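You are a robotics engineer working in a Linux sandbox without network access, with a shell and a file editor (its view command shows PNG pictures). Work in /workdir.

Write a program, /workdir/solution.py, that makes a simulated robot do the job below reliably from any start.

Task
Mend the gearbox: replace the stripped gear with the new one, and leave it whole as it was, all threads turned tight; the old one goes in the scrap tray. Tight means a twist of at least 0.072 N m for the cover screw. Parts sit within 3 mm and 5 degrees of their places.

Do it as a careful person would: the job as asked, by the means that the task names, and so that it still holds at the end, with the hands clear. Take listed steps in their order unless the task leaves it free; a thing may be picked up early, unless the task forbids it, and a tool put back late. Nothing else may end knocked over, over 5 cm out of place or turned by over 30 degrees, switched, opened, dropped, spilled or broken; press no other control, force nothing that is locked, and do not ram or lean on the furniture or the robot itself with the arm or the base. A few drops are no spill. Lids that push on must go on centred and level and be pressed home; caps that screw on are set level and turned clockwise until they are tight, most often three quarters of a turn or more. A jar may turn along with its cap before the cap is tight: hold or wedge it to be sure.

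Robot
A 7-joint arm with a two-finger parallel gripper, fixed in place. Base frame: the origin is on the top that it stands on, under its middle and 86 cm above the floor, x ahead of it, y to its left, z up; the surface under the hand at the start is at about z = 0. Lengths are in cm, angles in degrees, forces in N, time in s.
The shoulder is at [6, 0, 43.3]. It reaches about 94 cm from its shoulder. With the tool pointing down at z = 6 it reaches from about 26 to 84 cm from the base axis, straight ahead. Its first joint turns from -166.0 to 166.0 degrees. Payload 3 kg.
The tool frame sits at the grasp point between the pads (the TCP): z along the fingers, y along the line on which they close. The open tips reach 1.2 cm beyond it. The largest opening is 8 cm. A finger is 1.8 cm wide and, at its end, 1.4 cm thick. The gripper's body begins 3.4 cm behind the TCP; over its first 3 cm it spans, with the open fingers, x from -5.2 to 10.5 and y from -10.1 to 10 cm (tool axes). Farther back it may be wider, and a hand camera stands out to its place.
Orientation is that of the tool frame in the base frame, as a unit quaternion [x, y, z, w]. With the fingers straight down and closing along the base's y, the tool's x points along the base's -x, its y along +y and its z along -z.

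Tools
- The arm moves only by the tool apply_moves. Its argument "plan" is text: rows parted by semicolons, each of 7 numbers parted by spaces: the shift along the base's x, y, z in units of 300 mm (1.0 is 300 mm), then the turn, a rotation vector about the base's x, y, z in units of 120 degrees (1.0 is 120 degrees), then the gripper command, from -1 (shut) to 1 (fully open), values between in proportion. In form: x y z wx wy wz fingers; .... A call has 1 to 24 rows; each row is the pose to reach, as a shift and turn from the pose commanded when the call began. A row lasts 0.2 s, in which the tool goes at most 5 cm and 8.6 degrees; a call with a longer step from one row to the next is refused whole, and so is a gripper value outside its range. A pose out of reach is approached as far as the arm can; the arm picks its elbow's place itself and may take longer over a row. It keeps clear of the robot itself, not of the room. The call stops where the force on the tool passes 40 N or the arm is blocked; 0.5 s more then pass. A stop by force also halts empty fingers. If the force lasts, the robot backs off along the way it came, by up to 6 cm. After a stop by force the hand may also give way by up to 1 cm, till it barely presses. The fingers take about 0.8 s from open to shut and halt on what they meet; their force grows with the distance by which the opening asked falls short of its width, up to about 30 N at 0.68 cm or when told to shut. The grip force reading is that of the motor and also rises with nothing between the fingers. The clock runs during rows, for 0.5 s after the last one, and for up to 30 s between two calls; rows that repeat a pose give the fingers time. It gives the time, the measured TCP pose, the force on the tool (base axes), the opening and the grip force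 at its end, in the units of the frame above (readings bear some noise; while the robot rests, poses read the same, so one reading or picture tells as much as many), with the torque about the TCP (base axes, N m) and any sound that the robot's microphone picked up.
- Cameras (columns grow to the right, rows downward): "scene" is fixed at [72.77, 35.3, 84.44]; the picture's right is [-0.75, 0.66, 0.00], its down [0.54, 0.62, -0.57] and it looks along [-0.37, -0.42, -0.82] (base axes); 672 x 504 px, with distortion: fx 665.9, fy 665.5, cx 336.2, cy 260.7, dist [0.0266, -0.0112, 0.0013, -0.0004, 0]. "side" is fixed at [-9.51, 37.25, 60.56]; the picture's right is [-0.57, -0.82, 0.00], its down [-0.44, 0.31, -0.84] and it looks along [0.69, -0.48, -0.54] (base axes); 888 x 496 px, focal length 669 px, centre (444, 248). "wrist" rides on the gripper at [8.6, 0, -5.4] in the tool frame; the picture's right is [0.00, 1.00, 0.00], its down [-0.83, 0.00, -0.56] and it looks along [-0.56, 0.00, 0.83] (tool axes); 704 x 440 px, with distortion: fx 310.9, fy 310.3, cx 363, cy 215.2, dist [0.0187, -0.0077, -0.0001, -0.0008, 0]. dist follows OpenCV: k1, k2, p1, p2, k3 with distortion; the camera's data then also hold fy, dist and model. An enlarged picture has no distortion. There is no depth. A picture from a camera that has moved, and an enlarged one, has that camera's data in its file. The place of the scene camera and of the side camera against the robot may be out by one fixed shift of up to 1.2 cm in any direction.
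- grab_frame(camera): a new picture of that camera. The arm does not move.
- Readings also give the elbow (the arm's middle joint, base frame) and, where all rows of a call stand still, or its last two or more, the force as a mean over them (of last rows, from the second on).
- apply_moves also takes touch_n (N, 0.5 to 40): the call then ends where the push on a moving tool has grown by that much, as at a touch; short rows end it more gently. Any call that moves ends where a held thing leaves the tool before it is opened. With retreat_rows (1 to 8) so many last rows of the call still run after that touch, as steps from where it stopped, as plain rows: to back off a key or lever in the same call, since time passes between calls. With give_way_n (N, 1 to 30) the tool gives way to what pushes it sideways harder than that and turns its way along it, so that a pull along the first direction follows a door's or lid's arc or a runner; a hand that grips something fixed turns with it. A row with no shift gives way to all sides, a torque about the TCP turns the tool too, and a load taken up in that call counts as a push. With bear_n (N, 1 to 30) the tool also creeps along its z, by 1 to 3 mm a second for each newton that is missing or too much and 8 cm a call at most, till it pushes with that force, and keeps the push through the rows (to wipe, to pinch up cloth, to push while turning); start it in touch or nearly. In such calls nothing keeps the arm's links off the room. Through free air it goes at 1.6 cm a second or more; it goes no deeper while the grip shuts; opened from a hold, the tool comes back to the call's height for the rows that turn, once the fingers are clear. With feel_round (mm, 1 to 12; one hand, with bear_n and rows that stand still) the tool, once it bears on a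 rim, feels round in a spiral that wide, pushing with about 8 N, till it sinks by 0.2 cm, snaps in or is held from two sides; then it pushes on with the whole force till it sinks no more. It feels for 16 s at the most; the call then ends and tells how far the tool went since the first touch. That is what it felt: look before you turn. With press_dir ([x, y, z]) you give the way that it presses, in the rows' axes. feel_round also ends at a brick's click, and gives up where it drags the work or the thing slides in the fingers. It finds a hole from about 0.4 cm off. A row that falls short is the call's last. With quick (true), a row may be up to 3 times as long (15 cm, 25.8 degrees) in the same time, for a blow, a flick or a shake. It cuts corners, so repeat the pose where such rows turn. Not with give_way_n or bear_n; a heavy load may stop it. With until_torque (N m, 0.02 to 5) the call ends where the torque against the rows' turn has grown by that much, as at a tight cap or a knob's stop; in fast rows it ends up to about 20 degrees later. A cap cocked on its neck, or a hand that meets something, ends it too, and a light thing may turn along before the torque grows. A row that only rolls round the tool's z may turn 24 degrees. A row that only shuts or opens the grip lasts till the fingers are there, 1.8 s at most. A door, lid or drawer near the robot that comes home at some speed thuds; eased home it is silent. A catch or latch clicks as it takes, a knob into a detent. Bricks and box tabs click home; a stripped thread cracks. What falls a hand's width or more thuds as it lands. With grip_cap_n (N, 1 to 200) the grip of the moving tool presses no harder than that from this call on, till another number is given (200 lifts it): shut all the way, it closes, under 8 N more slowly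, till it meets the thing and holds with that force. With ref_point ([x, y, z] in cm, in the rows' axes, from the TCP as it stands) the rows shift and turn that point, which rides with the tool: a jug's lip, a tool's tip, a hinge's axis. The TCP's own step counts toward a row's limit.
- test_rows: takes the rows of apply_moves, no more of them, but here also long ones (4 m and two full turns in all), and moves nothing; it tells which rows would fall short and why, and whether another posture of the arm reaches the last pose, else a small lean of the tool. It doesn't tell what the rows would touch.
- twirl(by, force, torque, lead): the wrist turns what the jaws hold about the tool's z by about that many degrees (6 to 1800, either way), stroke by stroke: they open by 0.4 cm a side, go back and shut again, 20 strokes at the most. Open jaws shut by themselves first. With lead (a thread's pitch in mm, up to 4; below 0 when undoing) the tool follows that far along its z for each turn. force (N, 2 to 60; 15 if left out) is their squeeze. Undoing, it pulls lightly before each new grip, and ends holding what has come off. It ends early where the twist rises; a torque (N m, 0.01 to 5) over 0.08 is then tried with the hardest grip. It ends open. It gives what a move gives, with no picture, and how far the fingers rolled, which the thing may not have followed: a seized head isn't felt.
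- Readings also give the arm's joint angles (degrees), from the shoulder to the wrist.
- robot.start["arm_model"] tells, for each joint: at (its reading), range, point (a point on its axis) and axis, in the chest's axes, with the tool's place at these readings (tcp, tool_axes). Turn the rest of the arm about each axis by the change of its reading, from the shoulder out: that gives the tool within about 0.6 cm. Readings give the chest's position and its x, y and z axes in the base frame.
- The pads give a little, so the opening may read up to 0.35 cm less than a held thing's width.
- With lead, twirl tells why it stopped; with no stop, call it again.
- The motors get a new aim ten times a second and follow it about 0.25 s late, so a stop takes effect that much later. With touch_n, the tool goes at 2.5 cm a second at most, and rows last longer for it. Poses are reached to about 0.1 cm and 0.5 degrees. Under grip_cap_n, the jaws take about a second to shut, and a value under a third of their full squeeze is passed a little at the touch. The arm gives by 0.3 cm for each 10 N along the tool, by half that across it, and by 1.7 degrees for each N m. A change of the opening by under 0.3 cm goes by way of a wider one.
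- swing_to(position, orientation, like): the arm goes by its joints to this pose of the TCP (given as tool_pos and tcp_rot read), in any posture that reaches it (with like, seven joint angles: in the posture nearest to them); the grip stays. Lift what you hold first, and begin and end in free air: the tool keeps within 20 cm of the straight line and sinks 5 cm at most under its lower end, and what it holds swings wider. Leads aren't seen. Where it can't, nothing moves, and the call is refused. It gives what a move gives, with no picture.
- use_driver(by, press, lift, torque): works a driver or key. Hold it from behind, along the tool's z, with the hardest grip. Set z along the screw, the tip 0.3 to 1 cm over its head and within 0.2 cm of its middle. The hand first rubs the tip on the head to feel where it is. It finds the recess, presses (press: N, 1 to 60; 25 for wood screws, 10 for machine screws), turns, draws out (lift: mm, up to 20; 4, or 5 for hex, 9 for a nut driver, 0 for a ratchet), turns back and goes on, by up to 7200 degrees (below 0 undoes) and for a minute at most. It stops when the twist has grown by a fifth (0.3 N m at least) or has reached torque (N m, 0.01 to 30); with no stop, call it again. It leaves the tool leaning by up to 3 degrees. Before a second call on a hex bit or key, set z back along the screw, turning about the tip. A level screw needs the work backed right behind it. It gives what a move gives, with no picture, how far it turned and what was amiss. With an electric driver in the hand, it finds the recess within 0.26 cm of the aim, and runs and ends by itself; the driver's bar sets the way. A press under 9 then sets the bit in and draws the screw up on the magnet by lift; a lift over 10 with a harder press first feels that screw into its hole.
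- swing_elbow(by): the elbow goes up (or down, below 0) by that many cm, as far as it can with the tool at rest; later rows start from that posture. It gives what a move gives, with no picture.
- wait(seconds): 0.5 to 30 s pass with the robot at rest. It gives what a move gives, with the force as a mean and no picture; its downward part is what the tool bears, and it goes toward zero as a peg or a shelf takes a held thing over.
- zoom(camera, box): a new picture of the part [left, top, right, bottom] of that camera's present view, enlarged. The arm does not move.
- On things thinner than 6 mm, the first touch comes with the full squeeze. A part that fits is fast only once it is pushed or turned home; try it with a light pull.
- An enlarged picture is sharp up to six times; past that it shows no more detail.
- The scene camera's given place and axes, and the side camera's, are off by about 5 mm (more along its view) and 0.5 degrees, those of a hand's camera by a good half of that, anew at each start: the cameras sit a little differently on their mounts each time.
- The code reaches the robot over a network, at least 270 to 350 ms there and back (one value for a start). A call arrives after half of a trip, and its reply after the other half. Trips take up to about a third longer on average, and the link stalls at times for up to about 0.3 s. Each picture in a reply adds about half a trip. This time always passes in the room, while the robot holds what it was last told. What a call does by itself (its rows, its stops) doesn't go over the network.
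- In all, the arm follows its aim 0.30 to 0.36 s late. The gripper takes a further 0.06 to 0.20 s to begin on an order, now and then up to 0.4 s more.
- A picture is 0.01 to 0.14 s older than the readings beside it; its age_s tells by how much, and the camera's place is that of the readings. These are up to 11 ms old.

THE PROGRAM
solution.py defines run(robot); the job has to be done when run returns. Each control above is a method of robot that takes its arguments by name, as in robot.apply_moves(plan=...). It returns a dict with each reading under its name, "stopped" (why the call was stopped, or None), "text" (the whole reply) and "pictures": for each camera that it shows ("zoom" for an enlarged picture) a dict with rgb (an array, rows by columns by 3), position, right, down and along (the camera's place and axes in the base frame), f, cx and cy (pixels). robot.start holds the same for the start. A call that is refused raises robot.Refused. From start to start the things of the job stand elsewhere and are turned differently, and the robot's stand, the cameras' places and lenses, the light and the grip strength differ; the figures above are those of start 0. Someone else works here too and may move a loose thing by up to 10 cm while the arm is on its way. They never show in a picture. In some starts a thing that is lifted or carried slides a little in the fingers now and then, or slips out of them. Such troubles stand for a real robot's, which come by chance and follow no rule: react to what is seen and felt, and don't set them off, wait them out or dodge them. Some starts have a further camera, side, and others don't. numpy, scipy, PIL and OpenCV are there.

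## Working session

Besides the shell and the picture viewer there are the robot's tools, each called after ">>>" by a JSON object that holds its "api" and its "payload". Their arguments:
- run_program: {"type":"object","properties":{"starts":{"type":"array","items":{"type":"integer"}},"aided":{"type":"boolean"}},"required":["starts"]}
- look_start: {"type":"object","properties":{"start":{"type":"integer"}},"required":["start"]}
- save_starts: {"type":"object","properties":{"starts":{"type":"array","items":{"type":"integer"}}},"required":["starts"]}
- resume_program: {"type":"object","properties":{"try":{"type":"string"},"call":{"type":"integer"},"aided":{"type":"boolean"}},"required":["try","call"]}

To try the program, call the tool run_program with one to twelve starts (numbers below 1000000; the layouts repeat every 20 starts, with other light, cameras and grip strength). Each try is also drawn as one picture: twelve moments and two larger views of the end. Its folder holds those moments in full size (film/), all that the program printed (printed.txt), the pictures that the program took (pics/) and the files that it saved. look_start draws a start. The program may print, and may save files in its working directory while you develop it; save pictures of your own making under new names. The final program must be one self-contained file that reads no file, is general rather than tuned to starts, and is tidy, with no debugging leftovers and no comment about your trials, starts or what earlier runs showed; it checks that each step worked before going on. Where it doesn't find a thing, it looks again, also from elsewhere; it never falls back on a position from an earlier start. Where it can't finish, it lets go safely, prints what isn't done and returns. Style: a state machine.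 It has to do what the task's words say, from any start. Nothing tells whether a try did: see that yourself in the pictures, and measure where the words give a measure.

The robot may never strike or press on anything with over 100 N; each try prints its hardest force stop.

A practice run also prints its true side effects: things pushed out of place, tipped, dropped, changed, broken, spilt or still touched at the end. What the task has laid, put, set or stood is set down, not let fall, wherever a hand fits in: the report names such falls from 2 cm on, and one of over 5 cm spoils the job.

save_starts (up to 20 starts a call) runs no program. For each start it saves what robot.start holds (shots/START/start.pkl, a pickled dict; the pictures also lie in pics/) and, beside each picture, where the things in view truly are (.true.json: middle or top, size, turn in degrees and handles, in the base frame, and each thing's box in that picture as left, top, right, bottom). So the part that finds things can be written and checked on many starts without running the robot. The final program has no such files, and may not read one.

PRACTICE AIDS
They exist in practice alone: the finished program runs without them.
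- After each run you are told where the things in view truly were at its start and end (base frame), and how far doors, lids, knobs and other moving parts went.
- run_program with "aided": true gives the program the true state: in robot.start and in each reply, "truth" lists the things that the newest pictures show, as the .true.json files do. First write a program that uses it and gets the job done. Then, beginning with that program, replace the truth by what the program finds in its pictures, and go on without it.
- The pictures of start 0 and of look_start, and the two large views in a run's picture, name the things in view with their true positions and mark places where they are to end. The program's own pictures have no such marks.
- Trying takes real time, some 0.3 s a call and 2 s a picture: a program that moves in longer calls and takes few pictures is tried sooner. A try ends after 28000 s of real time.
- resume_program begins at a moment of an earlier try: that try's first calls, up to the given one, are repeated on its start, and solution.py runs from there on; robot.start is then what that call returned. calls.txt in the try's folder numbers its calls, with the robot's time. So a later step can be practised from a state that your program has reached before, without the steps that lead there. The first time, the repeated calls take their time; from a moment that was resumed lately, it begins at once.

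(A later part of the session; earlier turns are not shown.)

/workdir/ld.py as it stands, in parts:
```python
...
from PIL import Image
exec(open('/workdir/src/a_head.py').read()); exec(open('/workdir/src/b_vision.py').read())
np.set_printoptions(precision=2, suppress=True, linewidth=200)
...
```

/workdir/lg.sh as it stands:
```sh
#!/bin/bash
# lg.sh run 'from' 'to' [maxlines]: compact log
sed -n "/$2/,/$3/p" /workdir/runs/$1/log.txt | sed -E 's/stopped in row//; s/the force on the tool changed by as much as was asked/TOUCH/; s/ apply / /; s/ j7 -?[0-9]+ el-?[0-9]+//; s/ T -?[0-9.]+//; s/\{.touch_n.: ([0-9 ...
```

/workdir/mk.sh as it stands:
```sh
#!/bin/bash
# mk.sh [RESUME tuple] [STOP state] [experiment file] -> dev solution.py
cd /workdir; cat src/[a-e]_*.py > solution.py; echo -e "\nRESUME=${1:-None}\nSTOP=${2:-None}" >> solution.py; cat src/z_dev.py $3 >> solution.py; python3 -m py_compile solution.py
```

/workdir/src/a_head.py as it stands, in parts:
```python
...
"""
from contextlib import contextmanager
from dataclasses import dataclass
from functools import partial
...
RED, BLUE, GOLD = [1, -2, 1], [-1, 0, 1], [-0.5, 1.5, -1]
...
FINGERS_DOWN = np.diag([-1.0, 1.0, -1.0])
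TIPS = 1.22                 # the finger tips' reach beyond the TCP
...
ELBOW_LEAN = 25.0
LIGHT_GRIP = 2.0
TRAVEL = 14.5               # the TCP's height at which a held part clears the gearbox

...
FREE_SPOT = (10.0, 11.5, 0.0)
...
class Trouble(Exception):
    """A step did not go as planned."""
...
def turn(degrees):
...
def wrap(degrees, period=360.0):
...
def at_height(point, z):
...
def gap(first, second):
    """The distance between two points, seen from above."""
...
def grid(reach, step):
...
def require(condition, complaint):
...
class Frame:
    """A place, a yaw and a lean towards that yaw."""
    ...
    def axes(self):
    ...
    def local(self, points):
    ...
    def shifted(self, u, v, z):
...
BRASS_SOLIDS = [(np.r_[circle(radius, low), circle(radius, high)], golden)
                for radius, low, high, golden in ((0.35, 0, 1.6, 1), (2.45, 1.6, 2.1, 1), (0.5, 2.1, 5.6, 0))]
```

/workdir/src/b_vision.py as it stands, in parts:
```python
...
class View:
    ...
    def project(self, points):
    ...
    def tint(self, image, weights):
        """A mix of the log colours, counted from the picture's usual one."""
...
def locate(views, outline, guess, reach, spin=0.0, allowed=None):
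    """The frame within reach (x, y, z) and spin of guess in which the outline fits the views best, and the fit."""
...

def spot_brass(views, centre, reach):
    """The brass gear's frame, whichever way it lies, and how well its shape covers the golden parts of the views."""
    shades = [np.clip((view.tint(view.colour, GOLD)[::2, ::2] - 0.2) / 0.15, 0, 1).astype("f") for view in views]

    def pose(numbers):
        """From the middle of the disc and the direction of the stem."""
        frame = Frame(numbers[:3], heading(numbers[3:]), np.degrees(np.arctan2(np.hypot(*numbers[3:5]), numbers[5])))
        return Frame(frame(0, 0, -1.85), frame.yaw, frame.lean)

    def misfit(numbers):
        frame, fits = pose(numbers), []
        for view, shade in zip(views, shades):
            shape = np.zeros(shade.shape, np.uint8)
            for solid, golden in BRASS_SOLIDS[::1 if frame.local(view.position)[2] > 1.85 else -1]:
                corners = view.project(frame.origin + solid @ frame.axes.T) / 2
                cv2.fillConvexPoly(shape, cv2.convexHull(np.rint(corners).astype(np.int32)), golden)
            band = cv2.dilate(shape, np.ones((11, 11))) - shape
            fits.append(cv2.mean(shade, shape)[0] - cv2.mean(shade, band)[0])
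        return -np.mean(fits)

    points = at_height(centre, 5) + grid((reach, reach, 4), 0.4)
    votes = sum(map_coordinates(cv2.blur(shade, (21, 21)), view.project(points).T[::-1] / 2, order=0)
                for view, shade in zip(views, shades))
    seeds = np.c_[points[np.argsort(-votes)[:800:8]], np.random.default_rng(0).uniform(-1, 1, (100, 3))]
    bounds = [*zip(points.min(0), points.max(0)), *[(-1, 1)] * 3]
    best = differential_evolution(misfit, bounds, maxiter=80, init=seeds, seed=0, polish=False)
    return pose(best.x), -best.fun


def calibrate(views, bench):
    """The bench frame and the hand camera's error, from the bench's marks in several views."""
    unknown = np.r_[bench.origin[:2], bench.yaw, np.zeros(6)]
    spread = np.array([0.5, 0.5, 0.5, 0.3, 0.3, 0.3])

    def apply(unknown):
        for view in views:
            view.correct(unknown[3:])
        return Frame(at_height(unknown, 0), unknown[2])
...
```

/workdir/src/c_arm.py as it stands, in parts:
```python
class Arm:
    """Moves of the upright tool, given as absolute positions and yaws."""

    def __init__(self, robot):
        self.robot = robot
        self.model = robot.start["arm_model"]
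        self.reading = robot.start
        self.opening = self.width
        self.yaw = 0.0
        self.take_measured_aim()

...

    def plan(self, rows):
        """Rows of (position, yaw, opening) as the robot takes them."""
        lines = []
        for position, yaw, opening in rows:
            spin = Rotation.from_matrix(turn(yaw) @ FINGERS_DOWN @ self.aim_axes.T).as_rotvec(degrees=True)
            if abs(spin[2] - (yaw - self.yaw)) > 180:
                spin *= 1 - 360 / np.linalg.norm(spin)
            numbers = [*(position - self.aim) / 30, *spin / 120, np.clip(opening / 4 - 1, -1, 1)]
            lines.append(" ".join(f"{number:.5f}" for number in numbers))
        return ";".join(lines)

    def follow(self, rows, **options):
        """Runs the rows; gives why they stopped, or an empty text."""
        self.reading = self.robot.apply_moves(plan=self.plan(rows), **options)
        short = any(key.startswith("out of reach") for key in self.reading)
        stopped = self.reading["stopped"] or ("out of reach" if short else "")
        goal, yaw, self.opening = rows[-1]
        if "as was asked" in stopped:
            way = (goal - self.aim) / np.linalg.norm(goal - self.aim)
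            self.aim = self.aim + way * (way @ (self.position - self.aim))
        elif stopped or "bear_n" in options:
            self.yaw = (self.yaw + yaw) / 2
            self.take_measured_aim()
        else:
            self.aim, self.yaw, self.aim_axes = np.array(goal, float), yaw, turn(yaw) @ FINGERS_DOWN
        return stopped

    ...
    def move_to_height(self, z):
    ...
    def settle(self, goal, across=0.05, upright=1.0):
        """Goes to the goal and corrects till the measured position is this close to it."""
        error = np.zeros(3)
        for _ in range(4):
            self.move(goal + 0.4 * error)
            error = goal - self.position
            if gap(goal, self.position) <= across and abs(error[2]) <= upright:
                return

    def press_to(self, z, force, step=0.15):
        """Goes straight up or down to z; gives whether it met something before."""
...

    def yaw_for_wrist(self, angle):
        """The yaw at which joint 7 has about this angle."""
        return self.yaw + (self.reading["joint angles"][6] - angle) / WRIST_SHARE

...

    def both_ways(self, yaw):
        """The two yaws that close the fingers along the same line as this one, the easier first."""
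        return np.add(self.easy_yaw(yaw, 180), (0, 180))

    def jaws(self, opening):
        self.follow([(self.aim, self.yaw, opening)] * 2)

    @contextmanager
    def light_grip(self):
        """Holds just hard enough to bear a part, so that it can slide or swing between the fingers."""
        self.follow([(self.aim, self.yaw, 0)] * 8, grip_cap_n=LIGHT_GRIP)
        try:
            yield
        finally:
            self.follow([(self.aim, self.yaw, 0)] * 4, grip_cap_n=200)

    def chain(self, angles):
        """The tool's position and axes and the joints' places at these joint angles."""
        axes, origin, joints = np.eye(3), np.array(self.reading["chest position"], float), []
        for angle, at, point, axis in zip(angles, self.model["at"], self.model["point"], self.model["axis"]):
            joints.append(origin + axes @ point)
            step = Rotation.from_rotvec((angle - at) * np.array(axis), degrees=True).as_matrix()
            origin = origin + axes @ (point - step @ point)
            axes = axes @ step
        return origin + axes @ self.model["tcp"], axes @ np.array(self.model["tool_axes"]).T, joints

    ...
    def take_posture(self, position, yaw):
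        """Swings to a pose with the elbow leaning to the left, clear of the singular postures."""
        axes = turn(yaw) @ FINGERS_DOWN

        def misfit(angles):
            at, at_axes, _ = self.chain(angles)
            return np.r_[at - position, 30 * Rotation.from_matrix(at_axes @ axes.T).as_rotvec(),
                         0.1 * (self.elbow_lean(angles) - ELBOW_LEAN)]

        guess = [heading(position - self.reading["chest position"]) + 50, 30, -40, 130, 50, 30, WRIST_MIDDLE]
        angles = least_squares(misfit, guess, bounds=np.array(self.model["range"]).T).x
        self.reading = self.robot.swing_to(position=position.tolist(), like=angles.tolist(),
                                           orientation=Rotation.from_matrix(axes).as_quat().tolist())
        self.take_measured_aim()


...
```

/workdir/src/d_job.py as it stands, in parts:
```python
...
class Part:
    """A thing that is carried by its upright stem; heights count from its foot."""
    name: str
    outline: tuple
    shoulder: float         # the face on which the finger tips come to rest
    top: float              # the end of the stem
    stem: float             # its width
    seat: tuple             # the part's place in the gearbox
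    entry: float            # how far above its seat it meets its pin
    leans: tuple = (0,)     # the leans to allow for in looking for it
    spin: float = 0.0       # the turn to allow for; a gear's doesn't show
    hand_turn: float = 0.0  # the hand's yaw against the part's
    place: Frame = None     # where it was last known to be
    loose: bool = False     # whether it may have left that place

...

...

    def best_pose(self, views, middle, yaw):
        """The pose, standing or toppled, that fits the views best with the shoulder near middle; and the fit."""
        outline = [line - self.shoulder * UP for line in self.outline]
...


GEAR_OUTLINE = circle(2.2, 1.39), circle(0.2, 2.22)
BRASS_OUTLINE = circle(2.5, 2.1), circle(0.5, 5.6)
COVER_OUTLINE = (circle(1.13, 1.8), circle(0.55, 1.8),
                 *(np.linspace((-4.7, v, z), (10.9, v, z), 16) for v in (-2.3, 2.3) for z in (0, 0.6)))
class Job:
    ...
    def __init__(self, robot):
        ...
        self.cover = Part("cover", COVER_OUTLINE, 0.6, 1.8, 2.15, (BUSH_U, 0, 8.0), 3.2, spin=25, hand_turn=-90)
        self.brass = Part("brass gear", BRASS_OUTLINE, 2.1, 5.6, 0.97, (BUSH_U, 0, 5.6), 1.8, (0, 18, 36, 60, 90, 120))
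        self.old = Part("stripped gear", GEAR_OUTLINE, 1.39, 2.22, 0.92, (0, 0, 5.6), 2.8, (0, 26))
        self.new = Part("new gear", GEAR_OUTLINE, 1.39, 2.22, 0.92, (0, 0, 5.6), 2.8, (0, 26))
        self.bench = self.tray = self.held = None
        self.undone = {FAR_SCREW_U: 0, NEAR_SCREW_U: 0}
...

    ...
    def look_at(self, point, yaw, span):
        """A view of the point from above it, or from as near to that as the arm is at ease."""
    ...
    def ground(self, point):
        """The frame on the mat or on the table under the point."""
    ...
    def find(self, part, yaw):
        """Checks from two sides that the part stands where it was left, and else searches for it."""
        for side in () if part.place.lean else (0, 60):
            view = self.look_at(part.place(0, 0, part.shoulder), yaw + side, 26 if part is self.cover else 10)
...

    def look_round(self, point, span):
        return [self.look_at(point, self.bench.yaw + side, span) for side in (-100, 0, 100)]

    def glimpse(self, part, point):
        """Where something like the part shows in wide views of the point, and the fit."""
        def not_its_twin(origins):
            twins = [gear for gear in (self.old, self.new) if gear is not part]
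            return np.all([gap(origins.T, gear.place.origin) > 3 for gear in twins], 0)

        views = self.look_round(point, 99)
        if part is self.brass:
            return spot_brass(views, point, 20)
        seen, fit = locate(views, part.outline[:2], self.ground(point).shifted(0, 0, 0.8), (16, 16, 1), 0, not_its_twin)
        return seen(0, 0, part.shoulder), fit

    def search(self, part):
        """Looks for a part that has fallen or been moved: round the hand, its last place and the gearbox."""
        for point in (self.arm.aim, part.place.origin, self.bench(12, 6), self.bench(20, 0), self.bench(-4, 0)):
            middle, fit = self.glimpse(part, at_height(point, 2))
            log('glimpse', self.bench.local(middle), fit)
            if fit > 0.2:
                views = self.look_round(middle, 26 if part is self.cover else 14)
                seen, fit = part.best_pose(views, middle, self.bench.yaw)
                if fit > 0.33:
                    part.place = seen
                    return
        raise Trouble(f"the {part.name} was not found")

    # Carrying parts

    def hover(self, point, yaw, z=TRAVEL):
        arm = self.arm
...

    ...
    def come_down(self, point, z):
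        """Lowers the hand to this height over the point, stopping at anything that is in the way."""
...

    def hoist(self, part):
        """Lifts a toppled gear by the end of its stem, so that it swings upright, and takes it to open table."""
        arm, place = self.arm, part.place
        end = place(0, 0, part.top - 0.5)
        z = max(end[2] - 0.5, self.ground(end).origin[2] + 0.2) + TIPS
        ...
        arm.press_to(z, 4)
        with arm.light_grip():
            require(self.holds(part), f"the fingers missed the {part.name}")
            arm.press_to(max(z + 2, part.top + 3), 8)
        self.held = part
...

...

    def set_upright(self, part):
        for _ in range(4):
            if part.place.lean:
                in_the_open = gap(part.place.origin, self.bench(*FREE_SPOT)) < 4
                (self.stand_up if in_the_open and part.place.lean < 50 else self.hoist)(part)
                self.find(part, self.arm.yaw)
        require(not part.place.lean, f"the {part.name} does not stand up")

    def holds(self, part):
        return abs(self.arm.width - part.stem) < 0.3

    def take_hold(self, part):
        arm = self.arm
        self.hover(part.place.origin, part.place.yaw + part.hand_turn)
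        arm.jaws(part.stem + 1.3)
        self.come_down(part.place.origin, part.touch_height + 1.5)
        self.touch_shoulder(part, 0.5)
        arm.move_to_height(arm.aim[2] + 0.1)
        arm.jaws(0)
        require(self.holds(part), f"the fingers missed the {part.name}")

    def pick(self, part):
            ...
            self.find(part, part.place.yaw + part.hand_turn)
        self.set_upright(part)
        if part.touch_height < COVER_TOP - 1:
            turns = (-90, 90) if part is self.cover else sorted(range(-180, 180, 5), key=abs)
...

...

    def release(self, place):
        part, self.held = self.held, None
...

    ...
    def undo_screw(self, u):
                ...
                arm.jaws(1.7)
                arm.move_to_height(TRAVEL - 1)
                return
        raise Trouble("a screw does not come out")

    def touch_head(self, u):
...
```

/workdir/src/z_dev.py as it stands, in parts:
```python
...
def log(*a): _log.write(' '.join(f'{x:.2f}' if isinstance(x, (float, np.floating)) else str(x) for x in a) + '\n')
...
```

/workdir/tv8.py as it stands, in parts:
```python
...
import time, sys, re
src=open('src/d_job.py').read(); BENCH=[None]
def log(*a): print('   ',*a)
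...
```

```bash
cd /workdir; python3 - <<'EOF'
def between(path, a, b, new):
    s = open(path).read(); i = s.index(a); j = s.index(b, i)
    open(path, 'w').write(s[:i] + new + s[j:])
between('src/b_vision.py', "def spot_brass(", "def calibrate(", '''def spot_brass(views, centre, reach):
    """The brass gear's frame, whichever way it lies, and how well its shape covers the golden parts of the views."""
    shades = [np.clip((view.tint(view.colour, GOLD)[::2, ::2] - 0.2) / 0.15, 0, 1).astype("f") for view in views]

    def pose(numbers):
        """From the middle of the disc, the yaw and the lean."""
        return Frame(Frame(numbers[:3], *numbers[3:])(0, 0, -1.85), *numbers[3:])

    def misfit(numbers):
        frame, fits = pose(numbers), []
        solids = [(frame.origin + corners @ frame.axes.T, golden) for corners, golden in BRASS_SOLIDS]
        for view, shade in zip(views, shades):
            shape = np.zeros(shade.shape, np.uint8)
            for corners, golden in solids[::1 if frame.local(view.position)[2] > 1.85 else -1]:
                cv2.fillConvexPoly(shape, cv2.convexHull(np.rint(view.project(corners) / 2).astype(np.int32)), golden)
            band = cv2.dilate(shape, np.ones((11, 11))) - shape
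            fits.append(cv2.mean(shade, shape)[0] - cv2.mean(shade, band)[0])
        sunk = -min(corners[:, 2].min() for corners, _ in solids)
        return max(0, 0.2 * sunk) - np.mean(fits)

    points = at_height(centre, 5) + grid((reach, reach, 4), 0.4)
    votes = sum(map_coordinates(cv2.blur(shade, (21, 21)), view.project(points).T[::-1] / 2, order=0)
                for view, shade in zip(views, shades))
    likely, found = points[np.argsort(-votes)[:800:16]], []
    for leans in ((0, 45), (45, 90), (90, 130)):
        bounds = [*zip(points.min(0), points.max(0)), (-270, 270), leans]
        seeds = np.c_[likely, np.random.default_rng(0).uniform(*np.transpose(bounds[3:]), (len(likely), 2))]
        best = differential_evolution(misfit, bounds, maxiter=60, init=seeds, seed=0, polish=False)
        found.append((pose(best.x), -best.fun))
    return max(found, key=lambda pair: pair[1])


''')
EOF
OMP_NUM_THREADS=1 python3 tv10.py 2>&1 | tail -12
```

```text
030_start0 (255, 257, 259) r18 mid [ 9.6 -3.9  2.9] tip [ 8.7 -2.9  5.4] y134 lean 28 fit 0.52 3.0s
030_start0 (286, 288, 290) r18 mid [ 9.8 -3.7  3. ] tip [ 8.8 -2.8  5.5] y137 lean 29 fit 0.76 2.6s
030_start0 (263, 265, 267) r3 mid [ 9.8 -3.8  3. ] tip [ 8.9 -2.9  5.5] y134 lean 27 fit 0.58 4.4s
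030_start0 (294, 296, 298) r3 mid [ 9.9 -4.1  3.1] tip [ 9.2 -3.4  5.7] y135 lean 21 fit 0.59 4.3s
029_start0 (355, 357, 359) r18 mid [14.2 10.1  2.6] tip [14.8  8.6  4.8] y-68 lean 36 fit 0.59 3.1s
029_start0 (362, 364, 366) r3 mid [14.1 10.1  2.6] tip [14.6  8.7  5. ] y-70 lean 32 fit 0.75 3.8s
031_start0 (256, 258, 260) r18 mid [ 6.7 -1.3  6. ] tip [ 6.7 -4.   6.6] y-90 lean 79 fit 0.35 4.8s
031_start0 (272, 274, 276) r18 mid [12.5 -4.4  1.9] tip [10.1 -4.2  0.5] y175 lean 119 fit 0.85 5.0s
031_start0 (279, 281, 284) r3 mid [20.8 -5.3  2.9] tip [23.2 -5.2  1.5] y4 lean 119 fit 0.33 4.0s
031_start0 (300, 302, 304) r18 mid [12.5 -4.5  1.9] tip [10.1 -4.3  0.6] y176 lean 119 fit 0.85 2.7s
031_start0 (307, 309, 312) r3 mid [12.6 -4.5  2.1] tip [10.2 -4.3  0.6] y177 lean 122 fit 0.69 3.3s
031_start0 (323, 325, 327) r3 mid [12.6 -4.5  2. ] tip [10.2 -4.3  0.5] y177 lean 121 fit 0.71 3.4s
```

```bash
cd /workdir; python3 - <<'EOF'
def between(path, a, b, new):
    s = open(path).read(); i = s.index(a); j = s.index(b, i)
    open(path, 'w').write(s[:i] + new + s[j:])
def sub(path, pairs):
    s = open(path).read()
    for a, b in pairs:
        assert s.count(a) == 1, (s.count(a), a)
        s = s.replace(a, b)
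    open(path, 'w').write(s)
P='src/d_job.py'
between(P, "\n    def best_pose(", "\n\nGEAR_OUTLINE", "")
between(P, "    def look_round(", "    # Carrying parts", '''    def look_round(self, point, span):
        return [self.look_at(point, self.bench.yaw + side, span) for side in (-100, 0, 100)]

    def search(self, part):
        """Looks for a part that has fallen or been moved: round the hand, its last place and the gearbox."""
        def not_another_gear(origins):
            others = [gear for gear in (self.old, self.new) if gear is not part]
            return np.all([gap(origins.T, gear.place.origin) > 3 for gear in others], 0)

        for point in (self.arm.aim, part.place.origin, self.bench(12, 6), self.bench(20, 0), self.bench(-4, 0)):
            guess = Frame(at_height(point, 1), self.bench.yaw)
            views = self.look_round(guess.origin, 99)
            if part is self.brass:
                seen, _ = spot_brass(views, point, 18)
            else:
                seen, _ = locate(views, part.outline[:2], guess, (16, 16, 1), 0, not_another_gear)
            log('wide', self.bench.local(seen.origin), seen.lean, _)
            views = self.look_round(seen(0, 0, part.shoulder), 26 if part is self.cover else 14)
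            if part is self.brass:
                seen, fit = spot_brass(views, seen.origin, 3)
                log('close', self.bench.local(seen(0, 0, 2.8)), seen.lean, wrap(seen.yaw - self.bench.yaw), fit)
            if seen.lean < 12:
                guess = Frame(seen.origin, self.bench.yaw)
                seen, fit = locate(views, part.outline, guess, (1.2, 1.2, 0.8), 180 if part.spin else 0)
                log('upright', self.bench.local(seen.origin), fit)
            if fit > 0.43:
                part.place = seen
                return
        raise Trouble(f"the {part.name} was not found")

''')
sub(P, [("    leans: tuple = (0,)     # the leans to allow for in looking for it\n", ""),
        (", 1.8, (0, 18, 36, 60, 90, 120))", ", 1.8)"),
        ("2.8, (0, 26))\n        self.new", "2.8)\n        self.new"), ("2.8, (0, 26))", "2.8)"),
        ("end = place(0, 0, part.top - 0.5)", "end = place(0, 0, part.top - 0.6)")])
EOF
./mk.sh "('030_start0',208)" "'lift the brass gear'"
```

```text
(no output)
```

>>> {"api": "resume_program", "payload": {"try": "030_start0", "call": 208, "aided": true}}

```text
start 0: the program ran to its end; ended at 573 s after 52 calls; force stops 0; side effects: gb output is still touched; picture: runs/032_start0/film.png
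truly, at the start (base frame, cm): black gear middle [53.7, -4.9, 6.4], turned 180.0 degrees; new gear middle [69.9, -0.4, 1.5], turned 180.0 degrees; brass output gear middle [47.8, -4.9, 8.4], turned 180.0 degrees; gearbox cover middle [50.9, -4.9, 8.9], turned 180.0 degrees; cover screw middle [58.2, -4.9, 8.2], turned -180.0 degrees; cover screw middle [43.6, -4.9, 8.2], turned -180.0 degrees; stripped gear middle [50.9, -4.9, 6.7], turned 180.0 degrees; scrap tray top [25.4, -10.6, 0.4], turned -172.0 degrees; leaflet middle [46.0, -32.2, 13.3], turned -171.0 degrees; scrap tray middle [25.4, -10.6, 1.3], turned -172.0 degrees; cross screwdriver middle [24.6, -0.7, 1.5], turned 175.0 degrees; black wall adapter middle [65.0, -55.3, 17.0], turned 180.0 degrees
truly, at the end (base frame, cm): black gear middle [53.7, -4.9, 6.4], turned 180.0 degrees; new gear middle [69.9, -0.4, 1.5], turned 180.0 degrees; brass output gear middle [62.9, 6.5, 2.6], turned 20.0 degrees; gearbox cover middle [74.4, -10.4, 2.7], turned 179.0 degrees; cover screw middle [81.7, -10.5, 2.0], turned -127.0 degrees; cover screw middle [67.1, -10.3, 2.0], turned -141.0 degrees; stripped gear middle [50.9, -4.9, 6.7], turned 180.0 degrees; scrap tray top [25.4, -10.6, 0.4], turned -172.0 degrees; cross screwdriver middle [24.6, -0.7, 1.5], turned 175.0 degrees; scrap tray middle [25.4, -10.6, 1.3], turned -172.0 degrees; leaflet middle [46.0, -32.2, 13.3], turned -171.0 degrees
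Trouble: nothing bears the brass gear.
Trouble: nothing bears the brass gear.
The gearbox is mended.
```

```bash
cd /workdir; cat > lg2.sh <<'EOF'
#!/bin/bash
# lg2.sh run 'from' [n]: very compact log (no zooms, no look moves)
W=260 ./lg.sh $1 "$2" 'XXXX' 900 | grep -vE "^ ?[0-9]+ zoom" | sed -E 's/;? ?scrap tra[^;]*//; s/black gea[^;]*;//; s/ (new gear|stripped) \[[^;]*;?//g; s/ [0-9]+\.[0-9] / /' | grep -vE "^ truth *$" | grep -vE "^ ?[0-9]+ \[[^]]* 14\.[0-9]+ ?\] y-?[0-9]+ F[^]]*\] w [0-9.]+ 0\.[0-9]+ $" | head -${3:-60}
EOF
chmod +x lg2.sh; ./lg2.sh 032_start0 '== lift the brass' 70
```

```text
== lift the brass gear call 208
 truth  brass out [12.6 -4.6 1.8] y-169 t120; gearbox c [23.2 -5.5 2.7] y-0 t0; cover scr [30.6 -5.5 2. ] y54 t0; cover scr [16. -5.5 2. ] y40 t0;
find brass gear 0.23 [-0.71 0.97 0. ] 0.00
find brass gear 0.08 [-0.05 -0.44 0. ] 0.00
wide [6.45 1.55 5.69] 79.27 0.35
close [ 6.39 -1.11 6.37] 82.87 -94.00 0.34
wide [13.13 -6. 0.69] 44.66 0.38
close [12.58 -4.53 2.11] 122.37 176.38 0.65
pose [10.72 -4.41 0.93] -3.62 [-0.61 -0.66]
 244 t5 [10.75 -4.48 2.7 ] y-3 F [-0.4, 0.1, 0.5] w 2.31 0.20 
 245 [10.82 -4.39 2.61] y-3 F [0.9, -0.2, 0.1] w 2.31 0.10 
 246 t4 [10.7 -4.39 1.71] y-3 F [-1.2, -0.5, 0.7] w 2.28 0.00 
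 247 {'grip_cap_n': 2.0} [10.73 -4.34 1.72] y-3 F [0.0, 0.0, 0.1] w 0.94 10.50 
 truth brass out [12.7 -4.4 1.8] y-164 t120
 248 t8 [10.86 -4.34 8.73] y-3 F [0.2, -0.1, -1.6] w 0.94 9.80 
 truth brass out [12.8 -4.4 8.8] y-163 t120; gearbox c [23.5 -5.5 2.7] y-1 t0; cover scr [30.8 -5.6 2. ] y53 t0; cover scr [16.2 -5.4 2. ] y39 t0
 249 {'grip_cap_n': 200} [10.87 -4.37 8.68] y-3 F [-0.3, -0.2, -1.3] w 0.92 30.30 
 truth brass out [12.8 -4.5 8.7] y-164 t120
 250 [10.76 -4.46 14.63] y-3 F [0.2, 0.1, -1.3] w 0.92 29.90 
 truth brass out [12.7 -4.6 14.7] y-164 t120
 251 [ 9.89 11.68 14.47] y0 F [-0.8, 0.3, -1.4] w 0.92 29.80 
 truth brass out [11.8 14.5] y-160 t120
 252 t4 [ 9.98 11.62 4.53] y0 F [0.5, -0.9, -1.6] w 0.92 29.60 
 truth brass out [11.9 4.6] y-160 t120
 253 [10.04 11.55 4.55] y0 F [0.3, 0.8, -1.2] w 0.92 30.30 
 truth brass out [12. 4.6] y-160 t120
 254 t4 [10.03 11.38 2.63] y0 F [0.0, -0.1, -0.8] w 0.92 29.90 
 truth brass out [12. 2.7] y-160 t120
!! Trouble: nothing bears the brass gear.
 255 [10.06 11.45 13.57] y0 F [-0.3, 0.1, -0.8] w 0.92 30.00 
 truth brass out [12. 13.6] y-160 t120
== lift the brass gear call 255
 256 [10.12 11.54 14.51] y0 F [-0.3, -0.2, -0.7] w 0.92 30.90 
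 truth brass out [12.1 14.6] y-160 t120
 257 [10.12 11.53 14.5 ] y0 F [0.2, 0.6, -2.1] w 0.92 29.60 
 truth brass out [12.1 14.5] y-160 t120
 258 t4 [ 9.98 11.49 4.75] y0 F [0.9, -0.4, -1.9] w 0.92 29.70 
 truth brass out [11.9 4.8] y-160 t120
 259 [ 9.97 11.5 4.71] y0 F [-0.3, 0.6, -1.5] w 0.92 30.20 
 260 t4 [10.03 11.41 2.55] y0 F [-0.1, 1.0, -0.7] w 0.92 29.80 
 truth brass out [12. 2.6] y-160 t120
!! Trouble: nothing bears the brass gear.
!! The gearbox is mended.
```

```bash
cd /workdir; cat > edit.py <<'EOF'
def between(path, a, b, new):
    path = '/workdir/src/' + path
    s = open(path).read(); i = s.index(a); j = s.index(b, i)
    open(path, 'w').write(s[:i] + new + s[j:])
def sub(path, *pairs):
    path = '/workdir/src/' + path
    s = open(path).read()
    for a, b in pairs:
        assert s.count(a) == 1, (s.count(a), a)
        s = s.replace(a, b)
    open(path, 'w').write(s)
EOF
cp -r src src_v4; python3 - <<'EOF'
from edit import *
sub('a_head.py', ("from contextlib import contextmanager\n", ""), ("LIGHT_GRIP = 2.0\n", ""))
between('c_arm.py', "    @contextmanager", "    def chain(", "")
sub('c_arm.py',
('"""Moves of the upright tool, given as absolute positions and yaws."""', '"""Moves of the tool, given as absolute positions and yaws; it is upright unless it is told to lean."""'),
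("        self.yaw = 0.0\n", "        self.yaw = self.lean = 0.0\n"),
("    def plan(self, rows):", '''    def axes_at(self, yaw):
        return Frame(self.aim, yaw, self.lean).axes @ FINGERS_DOWN

    def plan(self, rows):'''),
("Rotation.from_matrix(turn(yaw) @ FINGERS_DOWN @ self.aim_axes.T)", "Rotation.from_matrix(self.axes_at(yaw) @ self.aim_axes.T)"),
("np.array(goal, float), yaw, turn(yaw) @ FINGERS_DOWN", "np.array(goal, float), yaw, self.axes_at(yaw)"),
("        axes = turn(yaw) @ FINGERS_DOWN\n", "        axes = self.axes_at(yaw)\n"),
("    def yaw_for_wrist(", '''    def lean_to(self, lean):
        """Leans the tool about the line on which the fingers close."""
        while abs(lean - self.lean) > 0.01:
            self.lean += np.clip(lean - self.lean, -6, 6)
            stopped = self.follow([(self.aim, self.yaw, self.opening)])
            require(not stopped, f"a lean of the hand was stopped ({stopped})")

    def yaw_for_wrist('''),
)
between('d_job.py', "    def hoist(", "    def holds(", '''    def set_upright(self, part):
        """Takes a toppled gear by its stem to open table and sets it down with the hand leaning, to right it."""
        arm, place, spot = self.arm, part.place, self.bench.shifted(*FREE_SPOT)
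        end = place(0, 0, part.top - 0.7)
        z = max(end[2] - 0.6, self.ground(end).origin[2] + 0.2) + TIPS
        self.hover(end, place.yaw + 180)
        arm.jaws(part.stem + 1.3)
        self.come_down(end, z + 1.0)
        arm.press_to(z, 4)
        arm.jaws(0)
        require(self.holds(part), f"the fingers missed the {part.name}")
        self.held = part
        self.hover(spot.origin, spot.yaw + 90)
        arm.move_to_height(9)
        arm.lean_to(min(place.lean, 55))
        require(arm.press_to(2, 3, 0.2), f"nothing bears the {part.name}")
        self.release(spot)
        arm.move_to_height(TRAVEL)
        arm.lean_to(0)

''')
sub('d_job.py',
('''        self.set_upright(part)
''', '''        for _ in range(4):
            if part.place.lean:
                self.set_upright(part)
                self.find(part, arm.yaw)
        require(not part.place.lean, f"the {part.name} does not stand up")
'''),
('''                with arm.light_grip():
                    arm.press_to(home - 0.6, 12)
''', '''                self.regrip(home)
'''),
('''    def release(self, place):''', '''    def regrip(self, z):
        """Slides the barely open fingers down the stem of a part that stands, in case it has slid in them."""
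        arm = self.arm
        arm.jaws(self.held.stem + 0.2)
        arm.press_to(z - 0.5, 3)
        arm.move_to_height(arm.aim[2] + 0.1)
        arm.jaws(0)

    def release(self, place):'''),
('''            arm.move_to_height(TRAVEL - 1)

    def withdraw''', '''            arm.move_to_height(TRAVEL - 1)
        arm.lean_to(0)

    def withdraw'''),
("for side in () if part.place.lean else (0, 60):", "for side in () if part.place.lean else (0, -60):"),
)
EOF
./mk.sh "('030_start0',208)" "'park the brass gear'"
```

```text
(no output)
```

>>> {"api": "resume_program", "payload": {"try": "030_start0", "call": 208, "aided": true}}

```text
start 0: the program ran to its end; ended at 1346 s after 317 calls; force stops 0; side effects: none; picture: runs/033_start0/film.png
truly, at the start (base frame, cm): black gear middle [53.7, -4.9, 6.4], turned 180.0 degrees; new gear middle [69.9, -0.4, 1.5], turned 180.0 degrees; brass output gear middle [47.8, -4.9, 8.4], turned 180.0 degrees; gearbox cover middle [50.9, -4.9, 8.9], turned 180.0 degrees; cover screw middle [58.2, -4.9, 8.2], turned -180.0 degrees; cover screw middle [43.6, -4.9, 8.2], turned -180.0 degrees; stripped gear middle [50.9, -4.9, 6.7], turned 180.0 degrees; scrap tray top [25.4, -10.6, 0.4], turned -172.0 degrees; leaflet middle [46.0, -32.2, 13.3], turned -171.0 degrees; scrap tray middle [25.4, -10.6, 1.3], turned -172.0 degrees; cross screwdriver middle [24.6, -0.7, 1.5], turned 175.0 degrees; black wall adapter middle [65.0, -55.3, 17.0], turned 180.0 degrees
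truly, at the end (base frame, cm): black gear middle [53.7, -4.9, 6.4], turned 180.0 degrees; new gear middle [69.9, -0.4, 1.5], turned -178.0 degrees; brass output gear middle [61.2, 6.6, 2.8], turned 84.0 degrees; gearbox cover middle [75.3, -11.5, 2.7], turned 180.0 degrees; cover screw middle [82.7, -11.5, 2.0], turned -125.0 degrees; cover screw middle [67.9, -11.5, 2.0], turned -126.0 degrees; stripped gear middle [50.9, -4.9, 6.7], turned 180.0 degrees; scrap tray top [25.4, -10.6, 0.4], turned -172.0 degrees; leaflet middle [46.0, -32.2, 13.3], turned -171.0 degrees; cross screwdriver middle [24.6, -0.7, 1.5], turned 175.0 degrees
Trouble: a move was stopped (stopped in row 1: the held thing left the tool; the commanded pose is now the measured one).
Trouble: the brass gear does not go onto its pin.
Trouble: the brass gear does not go onto its pin.
Trouble: a move was stopped (stopped in row 5: the held thing left the tool; the commanded pose is now the measured one).
Trouble: the brass gear slipped from the fingers.
Trouble: the brass gear does not go onto its pin.
Not done: park the brass gear, lift the stripped gear, scrap the stripped gear, fetch the new gear, fit the new gear, fetch the brass gear, fit the brass gear, fetch the cover, fit the cover, tighten the far screw, tighten the near screw.
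```

```bash
cd /workdir; ./lg2.sh 033_start0 '^pose\|^close \[12' 90 | cut -c1-170
```

```text
close [12.58 -4.43 1.99] 121.86 177.54 0.69
 256 t5 [10.78 -4.4 2.44] y-2 F [0.0, 0.4, 0.5] w 2.31 0.00 
 257 [10.77 -4.39 2.44] y-2 F [0.8, -0.4, -0.2] w 2.31 0.10 
 258 t4 [10.76 -4.26 1.71] y-2 F [0.4, -0.5, 1.1] w 2.31 0.00 7: TOUCH 
 259 [10.77 -4.24 1.74] y-2 F [0.4, -0.5, 1.0] w 0.91 30.30 
 truth brass out [12.7 -4.3 1.8] y-161 t120
 260 [10.63 -4.56 14.46] y-2 F [1.6, -0.5, -0.4] w 0.91 30.20 
 truth brass out [12.5 -4.6 14.5] y-161 t120; gearbox c [23.5 -5.5 2.7] y-1 t0; cover scr [30.8 -5.6 2. ] y53 t0; cover scr [16.2 -5.4 2. ] y40 t0
 261 [10.06 11.48 14.56] y90 F [-0.1, 0.2, -0.5] w 0.00 23.90 {'heard': 'thud'}
 truth brass out [13.7 3. ] y-169 t57
 262 [10.07 11.52 14.58] y90 F [0.6, -1.0, 0.0] w 0.00 23.30 1: the held thing left the tool 
 truth brass out [15.2 2.4] y-145 t94
!! Trouble: a move was stopped ( 1: the held thing left the tool; the commanded pose is now the measured one).
== lift the brass gear call 263
wide [12.7 6.92 2.63] 93.36 0.84
close [14.98 5.68 2.76] 98.95 -26.58 0.61
 280 t5 [16.8 4.78 3.99] y154 F [-0.4, -0.7, 0.7] w 2.33 0.10 
 281 [16.81 4.77 4.01] y154 F [0.0, 0.3, -0.5] w 2.33 0.00 
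 282 t4 [16.81 4.79 3.17] y154 F [-0.1, 0.9, 0.9] w 2.33 0.00 
 283 [16.83 4.78 3.09] y154 F [-0.5, -0.3, 0.5] w 0.89 29.60 
 truth brass out [15.1 2.4] y-140 t94
 284 [16.59 4.56 14.63] y154 F [0.1, -0.3, -0.6] w 0.89 30.20 
 truth brass out [14.9 14. ] y-140 t94
 285 [10.02 11.66 14.55] y90 F [0.1, 0.4, -1.2] w 0.89 30.70 
 truth brass out [10. 13.9] y157 t94
 286 [10.21 11.63 9.1 ] y90 F [-0.1, 0.1, -1.3] w 0.89 30.60 
 truth brass out [10.2 8.4] y157 t94
 287 [10.14 11.62 9.06] y90 F [-0.6, 1.0, -1.4] w 0.89 30.20 
 truth brass out [10.2 8.2] y-167 t88
 288 [10.16 11.62 8.99] y90 F [-0.1, 0.3, -2.0] w 0.89 30.00 
 truth brass out [10.2 7.9] y-139 t82
 289 [10.1 11.64 8.95] y90 F [1.4, -0.5, -2.0] w 0.89 30.50 
 truth brass out [10.1 7.7] y-124 t76
 290 [10.03 11.64 8.94] y90 F [0.3, 1.0, -0.7] w 0.89 30.40 
 truth brass out [10.1 7.5] y-115 t70
 291 [10.05 11.56 8.92] y90 F [0.4, -0.3, -1.6] w 0.89 30.20 
 truth brass out [10.1 7.4] y-110 t64
 292 [10. 11.53 8.91] y90 F [-0.2, 0.1, -1.6] w 0.89 29.80 
 truth brass out [10. 7.2] y-107 t58
 293 [10.01 11.58 8.91] y90 F [0.1, -0.1, -2.1] w 0.89 29.80 
 truth brass out [10. 7.1] y-105 t52
 294 [10.03 11.51 8.97] y90 F [0.1, 0.1, -1.0] w 0.89 29.90 
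 truth brass out [10. 7.1] y-103 t46
 295 [10.16 11.53 8.94] y90 F [-0.7, 0.9, -1.3] w 0.89 30.10 
 truth brass out [10.2 7. ] y-102 t40
 296 [10.07 11.59 8.86] y90 F [-0.6, 0.5, -1.5] w 0.89 29.40 
 truth brass out [10.1 6.9] y-102 t39
 297 t3 [10.04 11.54 4.51] y90 F [-0.4, 0.5, -0.6] w 0.90 29.80 17: TOUCH 
 truth brass out [10. 2.5] y-103 t38
 298 [10.04 11.54 4.51] y90 F [-0.7, 0.4, -0.2] w 2.34 0.10 
 truth brass out [10.1 2.5] y-103 t37
find brass gear 0.20 [0.05 1.04 0. ] 0.00
find brass gear 0.28 [0.17 1.26 0. ] 0.00
wide [10.05 13.85 0.23] 37.61 0.93
close [ 9.99 12.21 2.67] 30.41 -89.17 0.72
 329 t5 [10.08 11.21 6.02] y91 F [0.6, -0.2, 0.1] w 2.34 0.10 
 330 [10.07 11.22 6.03] y91 F [0.4, 0.4, 0.2] w 2.34 0.00 
 331 t4 [10.11 11.24 5.16] y91 F [0.4, 0.1, -0.4] w 2.34 0.10 
 332 [10.11 11.24 5.16] y91 F [0.9, -0.1, 0.8] w 0.96 29.70 
 truth brass out [10.1 2.5] y-104 t37
 333 [10.12 11.28 14.6 ] y91 F [-1.3, -0.5, -1.2] w 0.96 29.50 
 truth brass out [10.1 12. ] y-104 t37
 334 [10.05 11.5 14.53] y90 F [0.1, -0.3, -0.3] w 0.96 29.80 
 truth brass out [10. 11.9] y-105 t37
 335 [ 9.87 11.61 9.08] y90 F [-0.6, 0.1, -1.5] w 0.96 30.10 
 truth brass out [ 12.5 6.4] y-105 t37
 336 [ 9.95 11.51 9.09] y90 F [-0.2, 0.1, -1.7] w 0.96 30.00 
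 truth brass out [ 12.1 6.4] y-104 t31
 337 [ 9.93 11.56 9.05] y90 F [0.3, -0.1, -1.3] w 0.96 30.40 
 truth brass out [ 11.9 6.3] y-103 t25
 338 [ 9.9 11.59 9.04] y90 F [0.0, 0.7, -1.5] w 0.96 29.70 
 truth brass out [ 11.6 6.3] y-103 t19
 339 [ 9.91 11.47 9.01] y90 F [0.3, 0.1, -1.8] w 0.96 30.20 
 truth brass out [ 11.2 6.3] y-102 t13
 340 [ 9.95 11.56 8.97] y90 F [0.2, 0.1, -2.0] w 0.96 30.10 
 truth brass out [ 11. 6.3] y-102 t7
 341 [ 9.94 11.54 8.99] y90 F [-0.9, 0.5, -2.4] w 0.96 30.50 
 342 t3 [ 9.91 11.5 5.54] y90 F [0.1, -0.7, -0.5] w 0.96 30.10 13: TOUCH 
 truth brass out [ 11. 2.8] y-102 t7
 343 [ 9.91 11.5 5.54] y90 F [0.8, 0.1, 0.9] w 2.33 0.00 
 truth brass out [ 11.3 2.8] y-102 t0
find brass gear 0.52 [-0.09 -0.18 0. ] 0.00
pose [ 9.91 11.32 0. ] 15.00 [ 16.02]
 356 t5 [ 9.99 11.21 4.9 ] y15 F [0.2, 0.2, -0.7] w 2.33 0.10 
 357 [ 9.98 11.2 4.9 ] y15 F [0.4, 0.3, -0.2] w 2.33 0.10 
 358 [ 9.89 11.26 4.78] y15 F [-0.1, -0.5, 0.2] w 2.33 0.00 
 359 t3 [ 9.99 11.37 3.33] y15 F [0.7, -0.2, 0.2] w 2.33 0.00 12: TOUCH 
 360 [ 9.99 11.38 3.41] y15 F [0.2, -1.0, 0.1] w 2.33 0.00 
 361 [ 9.99 11.37 3.42] y15 F [0.7, -0.8, -0.2] w 0.98 30.20 
 truth brass out [ 11.4 2.8] y-102 t0
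```

```bash
cd /workdir && ls && wc -l src/* && cat src/a_head.py
```

```text
__pycache__
core.py
dbg.py
e.py
edit.py
geo.py
he005.pkl
kin.py
lay.py
ld.py
lg.sh
lg2.sh
mk.sh
mont.py
pics
runs
shots
slips.py
solution.py
src
src_v1
src_v3
src_v4
start0
t1.py
t2.py
tv1.py
tv10.py
tv11.py
tv2.py
tv3.py
tv4.py
tv5.py
tv6.py
tv7.py
tv8.py
tv9.py
view
xa.py
xlib.py
  118 src/a_head.py
  229 src/b_vision.py
  192 src/c_arm.py
  460 src/d_job.py
   54 src/e_run.py
   75 src/z_dev.py
 1128 total
"""Mends the gearbox: the stripped gear goes to the scrap tray and the new one takes its place.

Lengths are in cm, angles in degrees, forces in N and torques in N m. The bench frame has its
origin on the table under the gearbox's middle pin, u towards the parts mat and v to the left.
"""
from dataclasses import dataclass
from functools import partial
from itertools import cycle, product

import cv2
import numpy as np
from scipy.ndimage import map_coordinates
from scipy.optimize import differential_evolution, least_squares
from scipy.spatial.transform import Rotation

UP = np.array([0.0, 0.0, 1.0])
RED, BLUE, GOLD = [1, -2, 1], [-1, 0, 1], [-0.5, 1.5, -1]

# The robot.
FINGERS_DOWN = np.diag([-1.0, 1.0, -1.0])
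TIPS = 1.22                 # the finger tips' reach beyond the TCP
HAND = np.array([(x, y, 0) for x in np.linspace(-5.2, 10.5, 12) for y in np.linspace(-10.1, 10.1, 13)
                 if x < 3.6 or abs(y) < 5.1])
WRIST_MIDDLE = -45.0        # the middle of joint 7's range
WRIST_SHARE = 0.85          # the part of a roll that joint 7 takes
ELBOW_LEAN = 25.0
TRAVEL = 14.5               # the TCP's height at which a held part clears the gearbox

# The bench. A mark is a level circle: u, v, z and radius.
MAT_U = 22.6
MAT_HALF = (7.7, 8.7)
MAT_TOP = 0.4
BUSH_U = -3.12
FAR_SCREW_U, NEAR_SCREW_U = 7.3, -7.3
COVER_TOP = 8.6
HEAD_TOP = 9.0              # of a screw that is home
GEAR_PEG = (19.0, 4.5, MAT_TOP)
COVER_REST = (19.5, -5.4, 1.8)
FREE_SPOT = (10.0, 11.5, 0.0)
TRAY_FLOOR = 0.4
TRAY_ROOM = (5.4, 3.9)      # half its inner length and width
BENCH_MARKS = ([(u, v, 0.69, 0.37) for u in (-9.02, 9.2) for v in (-3.51, 3.51)]
               + [(MAT_U + u, v, 0.53, 0.29) for u in (-6.9, 6.9) for v in (-7.9, 7.9)]
               + [(MAT_U + u, -0.8, 1.85, 0.28) for u in (-2, 2)] + [(BUSH_U, 0, 9.8, 1.08)])
TIGHT = 0.08                # the twist asked for, with a margin


class Trouble(Exception):
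    """A step did not go as planned."""


class Stuck(Trouble):
    """A part does not come away."""


def turn(degrees):
    return Rotation.from_rotvec(UP * degrees, degrees=True).as_matrix()


def wrap(degrees, period=360.0):
    return (degrees + period / 2) % period - period / 2


def heading(vector):
    return np.degrees(np.arctan2(vector[1], vector[0]))


def at_height(point, z):
    return np.array([point[0], point[1], z], float)


def gap(first, second):
    """The distance between two points, seen from above."""
    return np.hypot(first[0] - second[0], first[1] - second[1])


def steps(reach, step):
    count = int(np.ceil(reach / step))
    return np.arange(-count, count + 1) * reach / max(count, 1)


def grid(reach, step):
    return np.stack(np.meshgrid(*(steps(half, step) for half in reach)), -1).reshape(-1, 3)


def circle(radius, z):
    return np.array([turn(angle) @ [radius, 0, z] for angle in range(0, 361, 15)])


def require(condition, complaint):
    if not condition:
        raise Trouble(complaint)


@dataclass
class Frame:
    """A place, a yaw and a lean towards that yaw."""
    origin: np.ndarray
    yaw: float
    lean: float = 0.0

    @property
    def axes(self):
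        return Rotation.from_euler("yz", [self.lean, self.yaw], degrees=True).as_matrix()

    def __call__(self, u, v, z=0.0):
        return self.origin + self.axes @ [u, v, z]

    def local(self, points):
        return (points - self.origin) @ self.axes

    def shifted(self, u, v, z):
        return Frame(self(u, v, z), self.yaw)


BRASS_SOLIDS = [(np.r_[circle(radius, low), circle(radius, high)], golden)
                for radius, low, high, golden in ((0.35, 0, 1.6, 1), (2.45, 1.6, 2.1, 1), (0.5, 2.1, 5.6, 0))]
```

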